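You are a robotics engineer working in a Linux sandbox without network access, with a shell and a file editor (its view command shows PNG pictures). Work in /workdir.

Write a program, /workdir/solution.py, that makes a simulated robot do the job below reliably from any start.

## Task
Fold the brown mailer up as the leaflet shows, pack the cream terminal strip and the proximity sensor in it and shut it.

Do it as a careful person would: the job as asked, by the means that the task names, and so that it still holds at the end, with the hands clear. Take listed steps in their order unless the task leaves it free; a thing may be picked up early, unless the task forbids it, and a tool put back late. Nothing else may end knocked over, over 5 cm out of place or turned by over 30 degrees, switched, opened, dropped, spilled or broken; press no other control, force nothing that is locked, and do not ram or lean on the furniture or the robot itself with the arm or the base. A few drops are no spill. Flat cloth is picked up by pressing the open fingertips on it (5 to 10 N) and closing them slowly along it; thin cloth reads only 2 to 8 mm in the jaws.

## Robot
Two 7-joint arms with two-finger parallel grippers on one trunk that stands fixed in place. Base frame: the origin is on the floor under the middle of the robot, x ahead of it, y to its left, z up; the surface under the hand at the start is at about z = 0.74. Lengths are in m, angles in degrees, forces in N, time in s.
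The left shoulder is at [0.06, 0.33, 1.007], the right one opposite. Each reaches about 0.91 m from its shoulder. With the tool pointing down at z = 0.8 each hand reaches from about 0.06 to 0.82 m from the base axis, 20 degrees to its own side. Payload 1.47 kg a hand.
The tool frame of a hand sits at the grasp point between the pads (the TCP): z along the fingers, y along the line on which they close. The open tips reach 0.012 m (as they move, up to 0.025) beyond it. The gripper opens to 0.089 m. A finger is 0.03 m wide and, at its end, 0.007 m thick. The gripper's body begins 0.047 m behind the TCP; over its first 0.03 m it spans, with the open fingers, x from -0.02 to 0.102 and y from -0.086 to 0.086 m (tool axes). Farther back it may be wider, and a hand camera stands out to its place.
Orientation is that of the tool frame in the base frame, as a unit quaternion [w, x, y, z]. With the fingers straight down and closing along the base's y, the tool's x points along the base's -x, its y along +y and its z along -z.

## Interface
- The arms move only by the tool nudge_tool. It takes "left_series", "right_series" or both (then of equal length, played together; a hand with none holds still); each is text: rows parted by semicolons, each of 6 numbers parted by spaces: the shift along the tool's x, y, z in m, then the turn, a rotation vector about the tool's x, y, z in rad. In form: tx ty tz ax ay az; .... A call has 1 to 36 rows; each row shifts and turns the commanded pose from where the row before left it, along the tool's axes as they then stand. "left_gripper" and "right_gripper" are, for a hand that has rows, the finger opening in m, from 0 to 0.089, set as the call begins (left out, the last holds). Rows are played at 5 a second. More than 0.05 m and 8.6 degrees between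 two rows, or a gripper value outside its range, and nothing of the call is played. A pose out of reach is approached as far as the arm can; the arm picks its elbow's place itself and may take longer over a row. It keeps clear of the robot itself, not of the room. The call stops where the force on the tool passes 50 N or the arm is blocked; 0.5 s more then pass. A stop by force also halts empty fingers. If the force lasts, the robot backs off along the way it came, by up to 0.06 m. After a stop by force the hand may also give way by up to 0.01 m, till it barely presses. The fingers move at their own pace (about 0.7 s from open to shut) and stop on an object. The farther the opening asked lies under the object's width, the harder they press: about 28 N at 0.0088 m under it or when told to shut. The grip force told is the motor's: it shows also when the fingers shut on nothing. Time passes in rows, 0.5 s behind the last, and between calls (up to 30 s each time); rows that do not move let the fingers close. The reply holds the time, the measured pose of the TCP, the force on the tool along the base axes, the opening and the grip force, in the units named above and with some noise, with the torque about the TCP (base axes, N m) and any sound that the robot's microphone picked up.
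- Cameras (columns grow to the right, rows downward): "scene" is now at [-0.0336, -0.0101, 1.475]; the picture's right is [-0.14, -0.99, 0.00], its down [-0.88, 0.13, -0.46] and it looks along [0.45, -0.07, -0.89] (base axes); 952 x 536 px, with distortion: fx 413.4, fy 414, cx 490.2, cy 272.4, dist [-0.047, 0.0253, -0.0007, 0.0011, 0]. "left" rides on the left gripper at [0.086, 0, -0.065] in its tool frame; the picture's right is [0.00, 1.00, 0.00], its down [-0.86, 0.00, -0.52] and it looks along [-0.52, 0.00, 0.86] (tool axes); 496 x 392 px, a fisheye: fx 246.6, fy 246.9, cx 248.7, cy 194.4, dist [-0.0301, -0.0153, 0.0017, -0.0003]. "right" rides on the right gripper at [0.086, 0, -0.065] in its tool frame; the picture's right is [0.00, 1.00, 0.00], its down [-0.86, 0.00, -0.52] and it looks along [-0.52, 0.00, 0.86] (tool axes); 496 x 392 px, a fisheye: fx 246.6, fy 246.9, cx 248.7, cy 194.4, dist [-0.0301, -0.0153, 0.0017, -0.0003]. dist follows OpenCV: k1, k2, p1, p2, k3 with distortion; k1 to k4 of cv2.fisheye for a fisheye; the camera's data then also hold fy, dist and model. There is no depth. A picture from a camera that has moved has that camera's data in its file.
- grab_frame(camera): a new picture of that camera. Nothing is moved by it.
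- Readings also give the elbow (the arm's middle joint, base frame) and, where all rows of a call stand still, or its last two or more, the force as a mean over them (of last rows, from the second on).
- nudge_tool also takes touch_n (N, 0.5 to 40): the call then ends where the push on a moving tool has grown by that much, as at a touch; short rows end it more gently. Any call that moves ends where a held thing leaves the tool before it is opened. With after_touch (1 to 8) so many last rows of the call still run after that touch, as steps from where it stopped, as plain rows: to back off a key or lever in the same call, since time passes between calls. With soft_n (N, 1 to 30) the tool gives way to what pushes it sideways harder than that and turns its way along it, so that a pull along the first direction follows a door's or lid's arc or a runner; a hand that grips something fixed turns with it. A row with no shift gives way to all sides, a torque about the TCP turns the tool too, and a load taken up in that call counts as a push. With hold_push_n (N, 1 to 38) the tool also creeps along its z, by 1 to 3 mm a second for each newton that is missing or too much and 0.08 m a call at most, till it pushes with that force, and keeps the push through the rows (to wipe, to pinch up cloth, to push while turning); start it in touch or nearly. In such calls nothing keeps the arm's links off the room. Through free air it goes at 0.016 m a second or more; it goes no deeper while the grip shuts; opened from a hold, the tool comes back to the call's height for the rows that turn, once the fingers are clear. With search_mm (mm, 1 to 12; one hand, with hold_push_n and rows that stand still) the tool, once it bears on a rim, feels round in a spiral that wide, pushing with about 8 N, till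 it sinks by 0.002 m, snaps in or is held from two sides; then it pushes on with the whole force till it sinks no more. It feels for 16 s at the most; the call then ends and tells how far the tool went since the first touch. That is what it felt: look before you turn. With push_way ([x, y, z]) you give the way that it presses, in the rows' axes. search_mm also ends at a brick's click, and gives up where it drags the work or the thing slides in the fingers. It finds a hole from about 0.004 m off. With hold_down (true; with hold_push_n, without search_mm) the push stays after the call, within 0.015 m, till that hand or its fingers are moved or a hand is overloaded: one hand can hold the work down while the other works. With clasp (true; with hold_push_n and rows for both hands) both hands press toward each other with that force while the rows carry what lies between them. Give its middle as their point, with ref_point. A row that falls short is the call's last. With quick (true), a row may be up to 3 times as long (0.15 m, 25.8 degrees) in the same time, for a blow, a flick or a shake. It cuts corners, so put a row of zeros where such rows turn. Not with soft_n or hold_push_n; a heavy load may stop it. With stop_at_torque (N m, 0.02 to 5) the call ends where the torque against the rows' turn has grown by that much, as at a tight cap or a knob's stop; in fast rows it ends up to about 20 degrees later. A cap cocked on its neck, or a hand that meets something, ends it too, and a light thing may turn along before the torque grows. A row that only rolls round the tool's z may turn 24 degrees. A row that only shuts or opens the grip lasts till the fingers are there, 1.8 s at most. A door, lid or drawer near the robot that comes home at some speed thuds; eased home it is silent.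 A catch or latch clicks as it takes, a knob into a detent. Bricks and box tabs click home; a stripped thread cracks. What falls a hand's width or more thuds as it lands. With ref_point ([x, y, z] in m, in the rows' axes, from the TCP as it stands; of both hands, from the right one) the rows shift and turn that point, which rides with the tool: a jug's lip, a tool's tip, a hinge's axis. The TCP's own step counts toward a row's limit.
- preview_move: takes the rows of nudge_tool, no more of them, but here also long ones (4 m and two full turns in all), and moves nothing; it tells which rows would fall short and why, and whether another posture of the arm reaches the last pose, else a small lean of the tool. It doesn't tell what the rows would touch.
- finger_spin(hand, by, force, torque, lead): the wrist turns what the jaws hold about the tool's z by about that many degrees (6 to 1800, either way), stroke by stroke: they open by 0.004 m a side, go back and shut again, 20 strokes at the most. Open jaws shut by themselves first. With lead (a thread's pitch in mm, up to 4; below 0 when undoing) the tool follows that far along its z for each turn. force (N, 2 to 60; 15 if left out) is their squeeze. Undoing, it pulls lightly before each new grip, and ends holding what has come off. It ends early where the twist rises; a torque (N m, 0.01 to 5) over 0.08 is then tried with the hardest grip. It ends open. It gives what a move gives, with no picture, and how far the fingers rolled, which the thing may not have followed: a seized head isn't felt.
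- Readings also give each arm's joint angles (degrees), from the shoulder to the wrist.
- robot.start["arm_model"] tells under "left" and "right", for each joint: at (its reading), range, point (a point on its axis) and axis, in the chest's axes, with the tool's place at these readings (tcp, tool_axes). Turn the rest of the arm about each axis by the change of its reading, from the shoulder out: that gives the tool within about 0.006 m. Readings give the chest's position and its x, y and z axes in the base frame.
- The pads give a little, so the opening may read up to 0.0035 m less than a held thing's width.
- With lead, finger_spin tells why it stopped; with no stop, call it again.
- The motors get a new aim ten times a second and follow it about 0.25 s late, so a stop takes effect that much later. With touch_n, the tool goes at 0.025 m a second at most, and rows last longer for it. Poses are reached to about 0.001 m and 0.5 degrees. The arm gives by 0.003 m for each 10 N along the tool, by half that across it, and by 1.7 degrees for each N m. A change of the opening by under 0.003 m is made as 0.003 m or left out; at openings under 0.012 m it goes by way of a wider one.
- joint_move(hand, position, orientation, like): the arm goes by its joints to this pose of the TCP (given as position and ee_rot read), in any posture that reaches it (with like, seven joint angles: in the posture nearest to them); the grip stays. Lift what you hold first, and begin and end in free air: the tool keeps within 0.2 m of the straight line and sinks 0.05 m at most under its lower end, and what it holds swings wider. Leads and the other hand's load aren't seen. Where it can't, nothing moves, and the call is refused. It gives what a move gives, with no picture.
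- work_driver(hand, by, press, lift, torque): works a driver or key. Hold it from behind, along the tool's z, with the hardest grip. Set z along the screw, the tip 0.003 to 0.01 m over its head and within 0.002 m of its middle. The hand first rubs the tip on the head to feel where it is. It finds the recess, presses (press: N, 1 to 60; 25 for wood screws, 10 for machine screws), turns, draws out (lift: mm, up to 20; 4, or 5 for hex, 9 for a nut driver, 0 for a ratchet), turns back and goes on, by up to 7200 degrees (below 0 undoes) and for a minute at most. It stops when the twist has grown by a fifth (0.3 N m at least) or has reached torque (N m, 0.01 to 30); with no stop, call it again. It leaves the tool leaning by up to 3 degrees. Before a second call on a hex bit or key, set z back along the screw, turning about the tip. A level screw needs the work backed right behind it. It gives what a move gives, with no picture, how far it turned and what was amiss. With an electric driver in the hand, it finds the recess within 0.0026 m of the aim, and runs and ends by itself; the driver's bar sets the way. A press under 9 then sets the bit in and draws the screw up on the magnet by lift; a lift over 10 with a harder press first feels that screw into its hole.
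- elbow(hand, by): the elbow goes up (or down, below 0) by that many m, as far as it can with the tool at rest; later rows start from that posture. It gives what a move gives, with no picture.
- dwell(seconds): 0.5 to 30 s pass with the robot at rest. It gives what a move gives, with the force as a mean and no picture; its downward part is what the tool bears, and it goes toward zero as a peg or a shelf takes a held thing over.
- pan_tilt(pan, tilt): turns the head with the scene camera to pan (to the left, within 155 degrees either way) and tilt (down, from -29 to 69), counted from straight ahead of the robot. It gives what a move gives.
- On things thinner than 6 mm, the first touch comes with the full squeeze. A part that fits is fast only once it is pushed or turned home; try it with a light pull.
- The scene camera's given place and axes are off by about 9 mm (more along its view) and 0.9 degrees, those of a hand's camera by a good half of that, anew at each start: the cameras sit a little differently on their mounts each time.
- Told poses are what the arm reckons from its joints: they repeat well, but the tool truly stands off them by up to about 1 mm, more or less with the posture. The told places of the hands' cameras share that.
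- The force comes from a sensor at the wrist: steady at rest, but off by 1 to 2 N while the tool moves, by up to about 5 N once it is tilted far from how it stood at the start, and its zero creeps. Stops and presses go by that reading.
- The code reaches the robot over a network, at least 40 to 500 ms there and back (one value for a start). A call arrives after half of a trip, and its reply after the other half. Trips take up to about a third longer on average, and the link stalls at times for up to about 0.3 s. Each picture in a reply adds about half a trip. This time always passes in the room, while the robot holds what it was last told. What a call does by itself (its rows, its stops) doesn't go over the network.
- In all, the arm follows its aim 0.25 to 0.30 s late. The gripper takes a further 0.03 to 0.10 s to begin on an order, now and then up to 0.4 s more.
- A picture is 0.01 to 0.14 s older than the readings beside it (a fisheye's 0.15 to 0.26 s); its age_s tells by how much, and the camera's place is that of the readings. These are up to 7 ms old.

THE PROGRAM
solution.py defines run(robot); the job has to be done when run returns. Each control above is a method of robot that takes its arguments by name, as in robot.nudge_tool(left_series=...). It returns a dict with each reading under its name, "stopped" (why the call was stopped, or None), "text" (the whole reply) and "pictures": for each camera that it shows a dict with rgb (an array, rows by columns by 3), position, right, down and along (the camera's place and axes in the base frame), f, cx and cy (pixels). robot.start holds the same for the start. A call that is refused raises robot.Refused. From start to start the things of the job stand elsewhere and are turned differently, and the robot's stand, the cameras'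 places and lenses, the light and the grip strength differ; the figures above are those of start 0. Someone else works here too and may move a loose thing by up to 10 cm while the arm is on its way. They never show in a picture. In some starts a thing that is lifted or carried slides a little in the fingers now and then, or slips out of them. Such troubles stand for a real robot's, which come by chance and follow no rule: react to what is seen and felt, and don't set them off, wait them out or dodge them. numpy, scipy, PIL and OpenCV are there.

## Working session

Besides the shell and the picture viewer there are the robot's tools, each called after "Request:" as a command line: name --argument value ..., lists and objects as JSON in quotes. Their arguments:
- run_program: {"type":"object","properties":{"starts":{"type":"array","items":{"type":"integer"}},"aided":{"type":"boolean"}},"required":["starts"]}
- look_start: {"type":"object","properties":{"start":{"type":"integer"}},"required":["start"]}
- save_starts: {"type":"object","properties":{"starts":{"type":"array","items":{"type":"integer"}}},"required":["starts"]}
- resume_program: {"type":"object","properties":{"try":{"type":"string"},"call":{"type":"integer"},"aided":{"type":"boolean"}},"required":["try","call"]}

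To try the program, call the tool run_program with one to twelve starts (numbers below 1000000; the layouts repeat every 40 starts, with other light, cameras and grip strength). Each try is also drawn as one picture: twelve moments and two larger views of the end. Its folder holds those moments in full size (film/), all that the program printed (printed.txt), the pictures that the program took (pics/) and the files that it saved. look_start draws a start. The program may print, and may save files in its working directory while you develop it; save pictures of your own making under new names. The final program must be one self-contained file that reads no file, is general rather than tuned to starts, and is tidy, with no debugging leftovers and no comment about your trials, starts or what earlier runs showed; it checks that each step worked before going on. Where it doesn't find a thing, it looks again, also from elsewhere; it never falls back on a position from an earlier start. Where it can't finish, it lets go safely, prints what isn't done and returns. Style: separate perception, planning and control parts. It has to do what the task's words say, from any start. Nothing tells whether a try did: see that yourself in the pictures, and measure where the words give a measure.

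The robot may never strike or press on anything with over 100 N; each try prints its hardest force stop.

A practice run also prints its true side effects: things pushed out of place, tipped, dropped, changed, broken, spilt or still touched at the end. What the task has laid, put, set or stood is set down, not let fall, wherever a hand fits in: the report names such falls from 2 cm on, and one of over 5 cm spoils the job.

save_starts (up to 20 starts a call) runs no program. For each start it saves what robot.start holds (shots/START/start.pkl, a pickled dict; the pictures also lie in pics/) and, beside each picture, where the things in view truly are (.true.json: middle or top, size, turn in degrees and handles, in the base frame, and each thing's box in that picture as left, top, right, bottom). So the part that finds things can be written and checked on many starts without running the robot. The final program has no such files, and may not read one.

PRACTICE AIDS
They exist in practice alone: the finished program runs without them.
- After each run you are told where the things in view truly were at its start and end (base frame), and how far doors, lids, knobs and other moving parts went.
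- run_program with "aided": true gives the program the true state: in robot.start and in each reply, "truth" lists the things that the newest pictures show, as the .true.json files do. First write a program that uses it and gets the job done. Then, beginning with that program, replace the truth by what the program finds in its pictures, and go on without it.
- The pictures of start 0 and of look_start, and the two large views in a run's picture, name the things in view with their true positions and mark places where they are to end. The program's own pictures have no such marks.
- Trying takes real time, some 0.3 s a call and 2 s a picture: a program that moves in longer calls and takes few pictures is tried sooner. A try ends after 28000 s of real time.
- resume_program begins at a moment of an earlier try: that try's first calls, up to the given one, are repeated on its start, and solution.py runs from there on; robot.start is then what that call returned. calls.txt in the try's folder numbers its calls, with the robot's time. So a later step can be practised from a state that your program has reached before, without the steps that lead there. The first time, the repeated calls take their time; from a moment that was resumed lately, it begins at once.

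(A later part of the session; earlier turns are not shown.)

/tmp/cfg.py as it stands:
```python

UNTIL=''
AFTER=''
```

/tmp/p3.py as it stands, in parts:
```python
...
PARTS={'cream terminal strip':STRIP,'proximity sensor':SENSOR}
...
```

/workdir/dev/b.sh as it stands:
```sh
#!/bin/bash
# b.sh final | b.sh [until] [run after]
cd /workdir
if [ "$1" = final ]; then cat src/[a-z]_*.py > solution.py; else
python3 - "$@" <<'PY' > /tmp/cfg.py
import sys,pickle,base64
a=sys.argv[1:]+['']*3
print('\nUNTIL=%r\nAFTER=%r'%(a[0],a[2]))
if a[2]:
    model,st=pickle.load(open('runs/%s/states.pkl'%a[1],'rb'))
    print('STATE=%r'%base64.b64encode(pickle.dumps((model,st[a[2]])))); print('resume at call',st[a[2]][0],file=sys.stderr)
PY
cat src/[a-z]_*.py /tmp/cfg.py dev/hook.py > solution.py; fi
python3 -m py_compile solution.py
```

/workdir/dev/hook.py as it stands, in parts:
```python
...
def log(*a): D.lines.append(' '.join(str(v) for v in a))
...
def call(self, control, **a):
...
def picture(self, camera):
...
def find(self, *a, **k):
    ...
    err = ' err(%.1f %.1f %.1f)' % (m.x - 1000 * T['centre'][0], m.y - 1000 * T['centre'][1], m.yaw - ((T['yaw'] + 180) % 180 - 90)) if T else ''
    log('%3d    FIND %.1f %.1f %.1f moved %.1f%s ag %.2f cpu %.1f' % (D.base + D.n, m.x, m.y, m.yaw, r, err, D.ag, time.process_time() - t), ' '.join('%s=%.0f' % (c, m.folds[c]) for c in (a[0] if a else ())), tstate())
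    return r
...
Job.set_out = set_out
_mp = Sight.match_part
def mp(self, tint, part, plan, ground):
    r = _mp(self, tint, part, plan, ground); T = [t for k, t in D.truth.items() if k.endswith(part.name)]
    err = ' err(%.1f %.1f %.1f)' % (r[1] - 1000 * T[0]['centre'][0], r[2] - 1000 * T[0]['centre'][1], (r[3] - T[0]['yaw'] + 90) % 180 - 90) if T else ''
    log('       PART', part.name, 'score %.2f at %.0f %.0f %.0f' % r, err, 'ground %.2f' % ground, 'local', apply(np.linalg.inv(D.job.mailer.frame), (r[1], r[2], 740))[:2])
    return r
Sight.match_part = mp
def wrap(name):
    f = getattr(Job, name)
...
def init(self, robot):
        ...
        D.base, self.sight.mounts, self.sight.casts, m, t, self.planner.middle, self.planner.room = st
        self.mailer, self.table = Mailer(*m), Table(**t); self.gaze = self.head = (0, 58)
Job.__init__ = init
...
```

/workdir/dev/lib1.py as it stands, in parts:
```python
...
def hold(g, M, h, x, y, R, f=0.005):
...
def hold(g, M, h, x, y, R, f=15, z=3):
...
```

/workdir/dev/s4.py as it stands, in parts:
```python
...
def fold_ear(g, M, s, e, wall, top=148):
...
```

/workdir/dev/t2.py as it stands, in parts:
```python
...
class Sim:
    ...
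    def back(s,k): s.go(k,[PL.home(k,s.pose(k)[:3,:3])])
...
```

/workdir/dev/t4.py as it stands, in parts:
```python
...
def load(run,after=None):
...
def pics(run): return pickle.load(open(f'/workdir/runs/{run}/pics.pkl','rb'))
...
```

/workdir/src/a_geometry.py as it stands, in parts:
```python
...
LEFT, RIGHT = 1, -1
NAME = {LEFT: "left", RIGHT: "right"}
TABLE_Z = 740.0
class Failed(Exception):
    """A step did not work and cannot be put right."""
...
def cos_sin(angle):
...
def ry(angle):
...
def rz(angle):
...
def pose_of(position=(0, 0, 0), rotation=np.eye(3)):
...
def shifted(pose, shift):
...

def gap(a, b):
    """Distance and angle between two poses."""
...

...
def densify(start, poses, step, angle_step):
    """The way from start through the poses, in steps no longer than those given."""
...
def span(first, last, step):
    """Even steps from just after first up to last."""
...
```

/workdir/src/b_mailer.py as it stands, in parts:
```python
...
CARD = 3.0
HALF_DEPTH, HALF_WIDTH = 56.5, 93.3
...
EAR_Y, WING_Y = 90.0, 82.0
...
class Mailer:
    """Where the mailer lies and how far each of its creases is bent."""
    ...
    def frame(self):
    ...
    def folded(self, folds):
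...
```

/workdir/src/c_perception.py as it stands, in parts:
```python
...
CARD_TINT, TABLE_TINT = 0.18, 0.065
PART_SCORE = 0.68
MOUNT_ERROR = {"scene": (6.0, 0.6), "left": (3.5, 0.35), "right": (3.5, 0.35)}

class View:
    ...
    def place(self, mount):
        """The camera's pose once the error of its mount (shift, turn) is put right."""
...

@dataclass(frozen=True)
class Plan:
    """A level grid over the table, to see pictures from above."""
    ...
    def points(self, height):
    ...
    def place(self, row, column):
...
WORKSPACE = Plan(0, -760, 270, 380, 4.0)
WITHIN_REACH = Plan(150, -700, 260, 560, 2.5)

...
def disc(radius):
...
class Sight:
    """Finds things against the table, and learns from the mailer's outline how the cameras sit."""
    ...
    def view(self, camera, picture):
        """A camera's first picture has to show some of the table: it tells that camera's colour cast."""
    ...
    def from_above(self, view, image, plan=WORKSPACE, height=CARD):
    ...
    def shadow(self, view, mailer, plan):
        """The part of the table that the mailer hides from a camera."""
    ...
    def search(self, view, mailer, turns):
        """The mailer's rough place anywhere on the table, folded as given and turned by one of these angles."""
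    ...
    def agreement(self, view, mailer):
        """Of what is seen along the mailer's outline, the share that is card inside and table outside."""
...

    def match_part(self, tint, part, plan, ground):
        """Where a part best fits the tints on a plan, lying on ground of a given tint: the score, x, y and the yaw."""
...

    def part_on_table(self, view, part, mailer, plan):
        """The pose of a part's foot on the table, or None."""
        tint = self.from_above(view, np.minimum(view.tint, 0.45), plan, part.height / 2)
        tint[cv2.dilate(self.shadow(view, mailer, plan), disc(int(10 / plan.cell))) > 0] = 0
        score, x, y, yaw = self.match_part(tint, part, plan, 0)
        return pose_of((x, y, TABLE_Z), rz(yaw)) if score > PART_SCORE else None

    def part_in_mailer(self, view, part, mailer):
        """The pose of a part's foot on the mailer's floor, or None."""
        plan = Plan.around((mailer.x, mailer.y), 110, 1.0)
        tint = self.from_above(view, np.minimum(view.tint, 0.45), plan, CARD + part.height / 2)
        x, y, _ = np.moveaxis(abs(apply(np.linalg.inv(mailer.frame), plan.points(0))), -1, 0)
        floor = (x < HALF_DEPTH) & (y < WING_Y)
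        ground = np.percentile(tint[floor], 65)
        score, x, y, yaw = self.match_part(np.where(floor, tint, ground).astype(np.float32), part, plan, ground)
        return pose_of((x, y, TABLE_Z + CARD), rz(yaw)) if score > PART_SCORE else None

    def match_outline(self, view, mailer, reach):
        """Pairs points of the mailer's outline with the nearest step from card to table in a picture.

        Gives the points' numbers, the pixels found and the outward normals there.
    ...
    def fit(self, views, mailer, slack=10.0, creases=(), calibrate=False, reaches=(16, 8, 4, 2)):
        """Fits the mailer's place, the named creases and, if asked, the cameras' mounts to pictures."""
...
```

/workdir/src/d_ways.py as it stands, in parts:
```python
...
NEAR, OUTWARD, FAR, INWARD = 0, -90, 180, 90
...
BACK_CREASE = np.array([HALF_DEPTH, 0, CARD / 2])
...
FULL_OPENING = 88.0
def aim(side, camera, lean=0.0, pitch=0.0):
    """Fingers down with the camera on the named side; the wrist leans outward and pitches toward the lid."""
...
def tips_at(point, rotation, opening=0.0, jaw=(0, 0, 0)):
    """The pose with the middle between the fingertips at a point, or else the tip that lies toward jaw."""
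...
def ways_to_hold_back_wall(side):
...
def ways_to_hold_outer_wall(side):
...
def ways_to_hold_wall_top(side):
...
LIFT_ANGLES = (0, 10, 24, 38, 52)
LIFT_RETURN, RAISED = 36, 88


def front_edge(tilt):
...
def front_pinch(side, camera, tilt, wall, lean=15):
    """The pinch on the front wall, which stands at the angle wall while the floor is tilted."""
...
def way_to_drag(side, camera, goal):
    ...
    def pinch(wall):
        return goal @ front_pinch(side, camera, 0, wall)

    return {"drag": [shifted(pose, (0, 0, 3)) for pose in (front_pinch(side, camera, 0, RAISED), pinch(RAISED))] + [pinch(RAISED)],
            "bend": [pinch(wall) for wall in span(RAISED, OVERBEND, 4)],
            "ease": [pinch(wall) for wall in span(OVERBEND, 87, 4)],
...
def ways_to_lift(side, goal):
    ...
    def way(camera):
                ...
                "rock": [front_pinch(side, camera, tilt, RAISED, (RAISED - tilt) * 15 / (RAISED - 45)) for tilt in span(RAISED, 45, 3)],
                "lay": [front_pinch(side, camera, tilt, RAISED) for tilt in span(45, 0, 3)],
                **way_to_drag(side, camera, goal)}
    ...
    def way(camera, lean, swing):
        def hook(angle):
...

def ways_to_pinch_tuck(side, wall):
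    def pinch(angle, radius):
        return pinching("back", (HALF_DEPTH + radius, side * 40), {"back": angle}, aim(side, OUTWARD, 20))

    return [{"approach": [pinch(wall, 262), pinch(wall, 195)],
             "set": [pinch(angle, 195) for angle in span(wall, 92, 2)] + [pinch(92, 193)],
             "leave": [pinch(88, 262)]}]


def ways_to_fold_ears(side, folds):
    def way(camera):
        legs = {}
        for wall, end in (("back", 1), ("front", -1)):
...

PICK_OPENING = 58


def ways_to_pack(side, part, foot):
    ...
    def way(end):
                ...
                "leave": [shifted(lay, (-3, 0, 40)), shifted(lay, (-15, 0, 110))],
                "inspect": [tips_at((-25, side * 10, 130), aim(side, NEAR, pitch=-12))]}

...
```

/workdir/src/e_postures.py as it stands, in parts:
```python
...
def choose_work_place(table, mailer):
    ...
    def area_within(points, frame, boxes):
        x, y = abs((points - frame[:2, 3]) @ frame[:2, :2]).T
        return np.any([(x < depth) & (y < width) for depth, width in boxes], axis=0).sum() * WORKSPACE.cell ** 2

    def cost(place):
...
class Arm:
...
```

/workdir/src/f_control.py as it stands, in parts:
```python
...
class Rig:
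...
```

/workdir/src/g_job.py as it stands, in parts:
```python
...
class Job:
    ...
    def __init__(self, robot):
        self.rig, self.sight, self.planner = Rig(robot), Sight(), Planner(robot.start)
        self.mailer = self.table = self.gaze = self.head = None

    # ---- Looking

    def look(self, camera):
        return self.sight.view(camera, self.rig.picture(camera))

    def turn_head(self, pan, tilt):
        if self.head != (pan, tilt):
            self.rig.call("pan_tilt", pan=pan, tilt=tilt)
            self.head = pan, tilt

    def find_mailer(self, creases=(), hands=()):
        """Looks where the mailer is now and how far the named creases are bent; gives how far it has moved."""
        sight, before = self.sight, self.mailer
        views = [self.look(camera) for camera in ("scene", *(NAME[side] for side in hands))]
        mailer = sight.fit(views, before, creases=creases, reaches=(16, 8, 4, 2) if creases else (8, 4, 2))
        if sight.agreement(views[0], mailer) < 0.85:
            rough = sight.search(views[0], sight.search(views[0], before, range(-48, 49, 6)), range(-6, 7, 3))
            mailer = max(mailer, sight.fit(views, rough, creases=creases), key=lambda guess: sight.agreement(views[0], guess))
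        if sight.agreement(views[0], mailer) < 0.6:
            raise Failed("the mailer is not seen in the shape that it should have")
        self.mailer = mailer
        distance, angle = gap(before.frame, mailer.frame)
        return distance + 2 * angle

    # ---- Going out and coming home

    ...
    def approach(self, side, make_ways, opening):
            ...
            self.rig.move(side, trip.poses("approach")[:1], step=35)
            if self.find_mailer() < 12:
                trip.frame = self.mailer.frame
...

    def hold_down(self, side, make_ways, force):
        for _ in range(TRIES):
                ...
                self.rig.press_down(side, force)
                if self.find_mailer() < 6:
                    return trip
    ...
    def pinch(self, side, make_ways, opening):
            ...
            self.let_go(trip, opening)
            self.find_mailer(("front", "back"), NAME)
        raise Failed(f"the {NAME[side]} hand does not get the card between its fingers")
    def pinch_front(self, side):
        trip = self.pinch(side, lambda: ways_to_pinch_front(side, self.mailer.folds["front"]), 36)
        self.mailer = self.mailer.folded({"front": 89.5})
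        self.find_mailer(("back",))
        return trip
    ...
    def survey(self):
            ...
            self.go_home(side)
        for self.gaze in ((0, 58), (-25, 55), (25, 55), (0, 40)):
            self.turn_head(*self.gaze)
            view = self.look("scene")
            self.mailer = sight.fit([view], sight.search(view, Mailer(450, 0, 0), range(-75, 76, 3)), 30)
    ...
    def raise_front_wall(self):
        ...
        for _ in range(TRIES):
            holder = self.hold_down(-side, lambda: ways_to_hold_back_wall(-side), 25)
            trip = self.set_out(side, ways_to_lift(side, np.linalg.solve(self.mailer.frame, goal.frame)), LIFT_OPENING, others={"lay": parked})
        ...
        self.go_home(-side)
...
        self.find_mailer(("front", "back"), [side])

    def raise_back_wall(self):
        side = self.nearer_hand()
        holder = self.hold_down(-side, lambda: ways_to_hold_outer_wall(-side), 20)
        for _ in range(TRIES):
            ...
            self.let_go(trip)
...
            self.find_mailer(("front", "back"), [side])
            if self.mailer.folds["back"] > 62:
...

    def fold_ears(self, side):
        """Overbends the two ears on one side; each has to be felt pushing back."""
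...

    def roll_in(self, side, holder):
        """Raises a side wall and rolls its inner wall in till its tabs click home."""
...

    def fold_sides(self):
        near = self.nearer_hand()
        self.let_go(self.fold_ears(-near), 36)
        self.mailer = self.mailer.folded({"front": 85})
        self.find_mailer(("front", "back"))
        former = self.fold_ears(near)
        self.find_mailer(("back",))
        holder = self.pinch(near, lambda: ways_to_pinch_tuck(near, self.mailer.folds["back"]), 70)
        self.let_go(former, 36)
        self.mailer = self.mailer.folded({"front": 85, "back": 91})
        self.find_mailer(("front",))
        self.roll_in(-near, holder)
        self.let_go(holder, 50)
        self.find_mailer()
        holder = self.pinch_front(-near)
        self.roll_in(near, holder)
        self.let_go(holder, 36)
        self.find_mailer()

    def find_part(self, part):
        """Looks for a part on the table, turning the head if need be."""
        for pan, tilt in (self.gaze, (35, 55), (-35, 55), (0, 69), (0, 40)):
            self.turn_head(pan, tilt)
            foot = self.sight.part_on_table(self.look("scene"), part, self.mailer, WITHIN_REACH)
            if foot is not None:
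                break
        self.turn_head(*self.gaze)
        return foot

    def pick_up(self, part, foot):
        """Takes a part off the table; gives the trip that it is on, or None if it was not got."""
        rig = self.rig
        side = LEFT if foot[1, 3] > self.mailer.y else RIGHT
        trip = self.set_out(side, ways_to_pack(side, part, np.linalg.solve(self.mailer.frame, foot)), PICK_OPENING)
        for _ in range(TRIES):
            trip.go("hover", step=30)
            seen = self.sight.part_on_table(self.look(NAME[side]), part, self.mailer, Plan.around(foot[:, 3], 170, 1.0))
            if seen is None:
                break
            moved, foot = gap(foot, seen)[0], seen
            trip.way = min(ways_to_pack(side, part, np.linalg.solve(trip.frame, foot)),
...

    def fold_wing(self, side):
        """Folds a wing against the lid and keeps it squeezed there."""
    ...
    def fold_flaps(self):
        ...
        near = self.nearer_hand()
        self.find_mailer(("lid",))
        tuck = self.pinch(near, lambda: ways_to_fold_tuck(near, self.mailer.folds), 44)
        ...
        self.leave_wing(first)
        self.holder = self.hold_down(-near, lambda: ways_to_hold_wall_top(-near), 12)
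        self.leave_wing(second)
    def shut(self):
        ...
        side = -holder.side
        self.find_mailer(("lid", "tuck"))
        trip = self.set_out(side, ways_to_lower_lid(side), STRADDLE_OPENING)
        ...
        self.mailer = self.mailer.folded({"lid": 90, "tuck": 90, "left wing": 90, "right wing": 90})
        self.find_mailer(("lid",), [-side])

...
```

```bash
cd /workdir; python3 - <<'E'
s=open('src/c_perception.py').read()
a=s.index('    def match_part'); b=s.index('    def match_outline')
s=s[:a]+'''    def part_on_table(self, view, part, mailer, plan):
        """The pose of a part's foot on the table, told by its tints, or None."""
        tint = self.from_above(view, np.minimum(view.tint, 0.45), plan, part.height / 2)
        tint[cv2.dilate(self.shadow(view, mailer, plan), disc(int(10 / plan.cell))) > 0] = 0
        score, x, y, yaw = match_part(tint, plan, part, part.looks)
        return pose_of((x, y, TABLE_Z), rz(yaw)) if score > 0.72 else None

    def part_in_mailer(self, view, part, mailer, packed):
        """The pose of a part's foot on the mailer's floor, or None. There, in the shade, its grain tells it."""
        plan = Plan.around((mailer.x, mailer.y), 110, 1.0)
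        light = np.log(self.from_above(view, view.rgb.sum(axis=2), plan, CARD + part.height / 2) + 12)
        grain = abs(cv2.GaussianBlur(light, (0, 0), 1) - cv2.GaussianBlur(light, (0, 0), 4))
        free = within(plan.points(0), mailer.frame, HALF_DEPTH - 5, WING_Y - 5)
        for other, foot in packed.items():
            free &= ~within(plan.points(0), mailer.frame @ foot, other.length / 2 + 5, other.width / 2 + 5)
        grain = cv2.GaussianBlur(np.minimum(grain, 0.06) * free, (0, 0), 3)
        score, x, y, yaw = match_part(grain, plan, part, [(-part.length / 2, part.length / 2, part.width, 0.04)])
        return pose_of((x, y, TABLE_Z + CARD), rz(yaw)) if score > 0.3 else None

'''+s[b:]
s=s.replace('PART_SCORE = 0.68\n','')
s=s.replace('''@dataclass(frozen=True)
class Table:''','''def match_part(image, plan, part, looks):
    """Where a part's looks best fit an image on a plan: the score (1 at best), x, y and the yaw."""
    half = int(round((part.length / 2 + 14) / plan.cell))
    x, y = np.mgrid[-half:half + 1, -half:half + 1] * plan.cell

    def match(yaw):
        c, s = cos_sin(yaw)
        along, across = c * x + s * y, abs(c * y - s * x)
        template = sum(value * ((first <= along) & (along < last) & (across < width / 2)) for first, last, width, value in looks)
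        template = cv2.GaussianBlur(template.astype(np.float32), (0, 0), 1.5 / plan.cell)
        near = ((abs(along) < part.length / 2 + 12) & (across < part.width / 2 + 12)).astype(np.float32)
        template = (template - template[near > 0].mean()) * near
        sums, squares, products = (cv2.filter2D(values, -1, kernel)[half:-half, half:-half]
                                   for values, kernel in ((image, near), (image ** 2, near), (image, template)))
        _, score, _, (column, row) = cv2.minMaxLoc(2 * products / (squares - sums ** 2 / near.sum() + (template ** 2).sum()))
        return score, *plan.place(row + half, column + half), yaw

    rough = max(match(yaw) for yaw in range(0, 360, 10))[3]
    return max(match(yaw) for yaw in rough + np.arange(-7.5, 8, 1.5))


@dataclass(frozen=True)
class Table:''')
s=s.replace('WITHIN_REACH = Plan(150, -700, 260, 560, 2.5)','WITHIN_REACH = Plan(130, -720, 280, 576, 2.5)')
open('src/c_perception.py','w').write(s)

s=open('src/a_geometry.py').read()
s=s.replace('''def gap(a, b):''','''def within(points, frame, half_x, half_y):
    """Which points lie, seen from above, in a rectangle round a frame's origin."""
    return (abs((points[..., :2] - frame[:2, 3]) @ frame[:2, :2]) < (half_x, half_y)).all(axis=-1)


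def gap(a, b):''')
open('src/a_geometry.py','w').write(s)

s=open('src/e_postures.py').read()
s=s.replace('''        x, y = abs((points - frame[:2, 3]) @ frame[:2, :2]).T
        return np.any([(x < depth) & (y < width) for depth, width in boxes], axis=0).sum() * WORKSPACE.cell ** 2
''','''        return np.any([within(points, frame, *box) for box in boxes], axis=0).sum() * WORKSPACE.cell ** 2
''')
open('src/e_postures.py','w').write(s)

s=open('src/d_ways.py').read()
s=s.replace('''LIFT_RETURN, RAISED = 36, 88
''','''LIFT_RETURN, RAISED = 36, 88
DRAWN_BACK = (-25, 0, 0)
''')
s=s.replace('''for pose in (front_pinch(side, camera, 0, RAISED), pinch(RAISED))] + [pinch(RAISED)],''','''for pose in (laid, pinch(RAISED))] + [pinch(RAISED)],''')
s=s.replace('''        return goal @ front_pinch(side, camera, 0, wall)

''','''        return goal @ front_pinch(side, camera, 0, wall)

    laid = shifted(front_pinch(side, camera, 0, RAISED), DRAWN_BACK)
''')
s=s.replace('''"lay": [front_pinch(side, camera, tilt, RAISED) for tilt in span(45, 0, 3)],''','''"lay": [shifted(front_pinch(side, camera, tilt, RAISED), DRAWN_BACK) for tilt in range(45, -1, -3)],''')
a=s.index('def ways_to_pinch_tuck'); b=s.index('def ways_to_fold_ears')
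s=s[:a]+'''def ways_to_pinch_tuck(side, wall):
    """Straddles the tuck's edge, draws the leaning lid upright and pinches the tuck."""
    def straddle(angle, radius, pitch=0):
        point = BACK_CREASE + ry(-angle) @ (radius, side * 40, 0)
        return tips_at(point, aim(side, OUTWARD, 20, pitch))

    over = shifted(straddle(wall, 200, -5), (5, 0, 0))
    return [{"approach": [shifted(over, (0, 0, 55)), over] + [straddle(angle, 195) for angle in span(wall, 89, 3)],
             "set": [straddle(92, 193, -2)], "leave": [straddle(88, 262)]}]


'''+s[b:]
s=s.replace('''"inspect": [tips_at((-25, side * 10, 130), aim(side, NEAR, pitch=-12))]}''','''"inspect": [tips_at(point, aim(side, NEAR, pitch=-12)) for point in ((-15, 0, 255), (95, 0, 255))]}''')
s=s.replace('''PICK_OPENING = 58
''','''def ways_to_scan(side):
    """Two places from which a hand's camera sees the table beside the mailer."""
    return [{f"view {y}": [tips_at((0, side * y, 270), aim(side, OUTWARD), FULL_OPENING)] for y in (330, 200)}]


PICK_OPENING = 58
''')
open('src/d_ways.py','w').write(s)

s=open('src/g_job.py').read()
a=s.index('    def look(self'); b=s.index('    # ---- Going out')
s=s[:a]+'''    def look(self, camera):
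        if camera != "scene":
            self.rig.wait(0.5)
        return self.sight.view(camera, self.rig.picture(camera))

    def find_mailer(self, hands=()):
        """Looks where the mailer is now and how far its loose creases are bent; gives how far it has moved."""
        sight, before = self.sight, self.mailer
        views = [self.look(camera) for camera in ("scene", *(NAME[side] for side in hands))]
        mailer = sight.fit(views, before, creases=self.loose)
        if sight.agreement(views[0], mailer) < 0.85:
            rough = sight.search(views[0], sight.search(views[0], before, range(-48, 49, 6)), range(-6, 7, 3))
            mailer = max(mailer, sight.fit(views, rough, creases=self.loose), key=lambda guess: sight.agreement(views[0], guess))
        if sight.agreement(views[0], mailer) < 0.6:
            raise Failed("the mailer is not seen in the shape that it should have")
        self.mailer = mailer
        distance, angle = gap(before.frame, mailer.frame)
        return distance + 2 * angle

    def expect(self, folds):
        self.mailer = self.mailer.folded(folds)

'''+s[b:]
s=s.replace('''        self.mailer = self.table = self.gaze = self.head = None
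''','''        self.mailer = self.table = self.holder = None
        self.loose, self.packed = (), {}
''')
s=s.replace('''        for self.gaze in ((0, 58), (-25, 55), (25, 55), (0, 40)):
            self.turn_head(*self.gaze)
''','''        for pan, tilt in ((0, 58), (-25, 55), (25, 55), (0, 40)):
            rig.call("pan_tilt", pan=pan, tilt=tilt)
''')
s=s.replace('def hold_down(self, side, make_ways, force):','def hold_down(self, side, make_ways, force, leeway):').replace('if self.find_mailer() < 6:','if self.find_mailer() < leeway:')
s=s.replace('ways_to_hold_back_wall(-side), 25)','ways_to_hold_back_wall(-side), 25, 6)').replace('ways_to_hold_outer_wall(-side), 20)','ways_to_hold_outer_wall(-side), 20, 14)').replace('ways_to_hold_wall_top(-near), 12)','ways_to_hold_wall_top(-near), 12, 6)')
s=s.replace('self.find_mailer(("front", "back"), NAME)','self.find_mailer()')
s=s.replace('''        self.mailer = self.mailer.folded({"front": 89.5})
        self.find_mailer(("back",))''','''        self.expect({"front": 89.5})
        self.find_mailer()''')
s=s.replace('''        self.mailer = goal.folded({"front": 85, "back": 37})
        self.find_mailer(("front", "back"), [side])''','''        self.mailer, self.loose = goal.folded({"front": 85, "back": 40}), ("back",)
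        self.find_mailer([side])''')
s=s.replace('''            self.mailer = self.mailer.folded({"back": 80})
            self.find_mailer(("front", "back"), [side])''','''            self.expect({"back": 80})
            self.find_mailer([side])''')
a=s.index('    def fold_ears'); b=s.index('    def roll_in')
s=s[:a]+'''    def fold_ear(self, trip, wall):
        """Overbends an ear and tells whether it was felt to push back."""
        rig, side = self.rig, trip.side
        rig.move(side, trip.poses(f"bend {wall}")[:1], step=30)
        trip.go(f"bend {wall}", step=12)
        rig.wait(SET_TIME)
        bent = rig.force(side)
        trip.go(f"ease {wall}")
        rig.wait(1)
        return 0.4 < np.linalg.norm(bent - rig.force(side)) < 8

    def fold_ears(self, side):
        """Folds in the two ears on one side while the other hand holds the front wall; gives that hold."""
        holder, walls = self.pinch_front(-side), ["back", "front"]
        for _ in range(TRIES):
            trip = self.set_out(side, ways_to_fold_ears(side, self.mailer.folds), 0)
            walls = [wall for wall in walls if not self.fold_ear(trip, wall)]
            self.go_home(side)
            self.expect({f"{NAME[side]} {wall} ear": 83 for wall in ("back", "front") if wall not in walls})
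            self.find_mailer()
            if not walls:
                return holder
        raise Failed(f"the {NAME[side]} {walls[0]} ear does not fold")

'''+s[b:]
a=s.index('    def fold_sides'); b=s.index('    def fold_wing')
s=s[:a]+'''    def fold_sides(self):
        near = self.nearer_hand()
        self.let_go(self.fold_ears(-near), 36)
        self.expect({"front": 85})
        former = self.fold_ears(near)
        holder = self.pinch(near, lambda: ways_to_pinch_tuck(near, self.mailer.folds["back"]), 70)
        self.let_go(former, 36)
        self.expect({"front": 85, "back": 91})
        self.find_mailer()
        self.roll_in(-near, holder)
        self.let_go(holder, 50)
        self.loose = ("lid",)
        holder = self.pinch_front(-near)
        self.roll_in(near, holder)
        self.let_go(holder, 36)
        self.find_mailer()

    def find_part(self, part):
        """Looks for a part on the table, first with the head and then with the hands."""
        foot = self.sight.part_on_table(self.look("scene"), part, self.mailer, WITHIN_REACH)
        for side in (part.side, -part.side):
            if foot is None:
                trip = self.set_out(side, ways_to_scan(side), FULL_OPENING)
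                for leg in trip.way:
                    if foot is None:
                        trip.go(leg, step=40)
                        around = Plan.around(self.rig.pose(side)[:, 3], 340, 2.0)
                        foot = self.sight.part_on_table(self.look(NAME[side]), part, self.mailer, around)
                self.go_home(side)
        return foot

    def pick_up(self, part, foot):
        """Takes a part off the table; gives the trip that it is on, or None if it was not got."""
        rig = self.rig
        side = LEFT if foot[1, 3] > self.mailer.y else RIGHT
        trip = self.set_out(side, ways_to_pack(side, part, np.linalg.solve(self.mailer.frame, foot)), PICK_OPENING)
        for _ in range(TRIES):
            trip.go("hover", step=30)
            seen = self.sight.part_on_table(self.look(NAME[side]), part, self.mailer, Plan.around(foot[:, 3], 190, 1.0))
            if seen is None:
                break
            moved, foot = gap(foot, seen)[0], seen
            trip.way = min(ways_to_pack(side, part, np.linalg.solve(trip.frame, foot)),
                           key=lambda way: gap(trip.frame @ way["hover"][0], rig.aims[side])[1])
            if moved < 25:
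                rig.move(side, trip.poses("take")[:1])
                if not rig.touch(side, trip.poses("take")[1:], 8, step=5) and holds(part, trip.grip(0)):
                    return trip
                trip.grip(PICK_OPENING)
        rig.move(side, [shifted(rig.aims[side], (0, 0, 40))])
        self.go_home(side)
        return None

    def lay_in(self, part, trip):
        """Carries a part into the mailer and sets it down there, unless it is lost on the way."""
        rig, side = self.rig, trip.side
        for leg in ("lift", "carry", "lower"):
            if leg == "carry":
                self.find_mailer()
                trip.frame = self.mailer.frame
            if rig.play(side, densify(rig.aims[side], trip.poses(leg), 14, 6)) or not holds(part, rig.opening(side)):
                rig.move(side, [shifted(rig.aims[side], (0, 0, max(0, TABLE_Z + 130 - rig.aims[side][2, 3])))])
                return
        trip.touch("touch", 3)
        trip.grip(rig.opening(side) + 9)
        trip.go("leave", step=12)

    def pack(self):
        for part in PARTS:
            for _ in range(TRIES + 2):
                self.find_mailer()
                foot = self.find_part(part)
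                if foot is None:
                    raise Failed(f"the {part.name} is not found")
                trip = self.pick_up(part, foot)
                if trip:
                    self.lay_in(part, trip)
                    trip.go("inspect", grip=FULL_OPENING, step=30)
                    foot = self.sight.part_in_mailer(self.look(NAME[trip.side]), part, self.mailer, self.packed)
                    self.go_home(trip.side)
                    if foot is not None:
                        self.packed[part] = np.linalg.solve(self.mailer.frame, foot)
                        break
            else:
                raise Failed(f"the {part.name} does not get into the mailer")

'''+s[b:]
import re
s=s.replace('self.find_mailer(("lid",))','self.find_mailer()').replace('self.find_mailer(("lid", "tuck"))','self.find_mailer()').replace('self.find_mailer(("lid",), [-side])','self.find_mailer([-side])')
s=re.sub(r'self\.mailer = self\.mailer\.folded\(',r'self.expect(',s).replace('''    def expect(self, folds):
        self.expect(folds)''','''    def expect(self, folds):
        self.mailer = self.mailer.folded(folds)''')
open('src/g_job.py','w').write(s)

s=open('dev/hook.py').read()
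s=s.replace("; self.gaze = self.head = (0, 58)","; self.loose = ('back',) if 'wall' in AFTER else () if AFTER == 'survey' else ('lid',)")
s=s.replace('''_mp = Sight.match_part
def mp(self, tint, part, plan, ground):
    r = _mp(self, tint, part, plan, ground);''','''_mp = match_part
def match_part(image, plan, part, looks):
    r = _mp(image, plan, part, looks);''').replace(" 'ground %.2f' % ground,","").replace("Sight.match_part = mp\n","")
s=s.replace("for c in (a[0] if a else ())","for c in self.loose")
open('dev/hook.py','w').write(s)
E
dev/b.sh; sed -i 's/p,sc=S.find_part(v,part,\(Plan([^)]*)\))/sc,*r=match_part(S.from_above(v,np.minimum(v.tint,.45),\1,part.height\/2),\1,part,part.looks); p=pose_of((*r[:2],0),rz(r[2]))/' /tmp/p3.py
cat > /tmp/q3.py <<'E'
exec(open('/workdir/dev/t4.py').read())
S,P,m,tb=load('044_start0')
L=pics('044_start0')
for n,c,p,T,mm in L[-10:]:
    if c!='scene': continue
    v=S.view(c,p); mm=Mailer(*mm); tint=S.from_above(v,np.minimum(v.tint,.45),WITHIN_REACH,8)
    tint[cv2.dilate(S.shadow(v,mm,WITHIN_REACH),disc(4))>0]=0
    print(n,[np.round(match_part(tint,WITHIN_REACH,q,q.looks),2).tolist() for q in PARTS])
E
python3 /tmp/q3.py
```

```text
242 [[0.65, 742.5, 175.0, 271.5], [0.88, 380.0, -310.0, 260.0]]
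243 [[0.62, 382.5, -312.5, 263.0], [0.88, 380.0, -310.0, 260.0]]
245 [[0.66, 740.0, 175.0, 271.5], [0.86, 380.0, -310.0, 261.5]]
253 [[0.61, 382.5, -310.0, 263.0], [0.87, 380.0, -310.0, 260.0]]
254 [[0.62, 382.5, -312.5, 263.0], [0.88, 380.0, -310.0, 260.0]]
256 [[0.66, 740.0, 172.5, 271.5], [0.86, 382.5, -310.0, 264.5]]
258 [[0.63, 382.5, -310.0, 263.0], [0.89, 380.0, -310.0, 260.0]]
260 [[0.62, 382.5, -310.0, 263.0], [0.88, 380.0, -310.0, 260.0]]
262 [[0.76, 237.5, -462.5, 268.5], [0.87, 382.5, -312.5, 260.0]]
```

```bash
cd /workdir; sed -i 's/if score > 0.72 else/if score > 0.78 else/' src/c_perception.py; dev/b.sh
```

```text
(no output)
```

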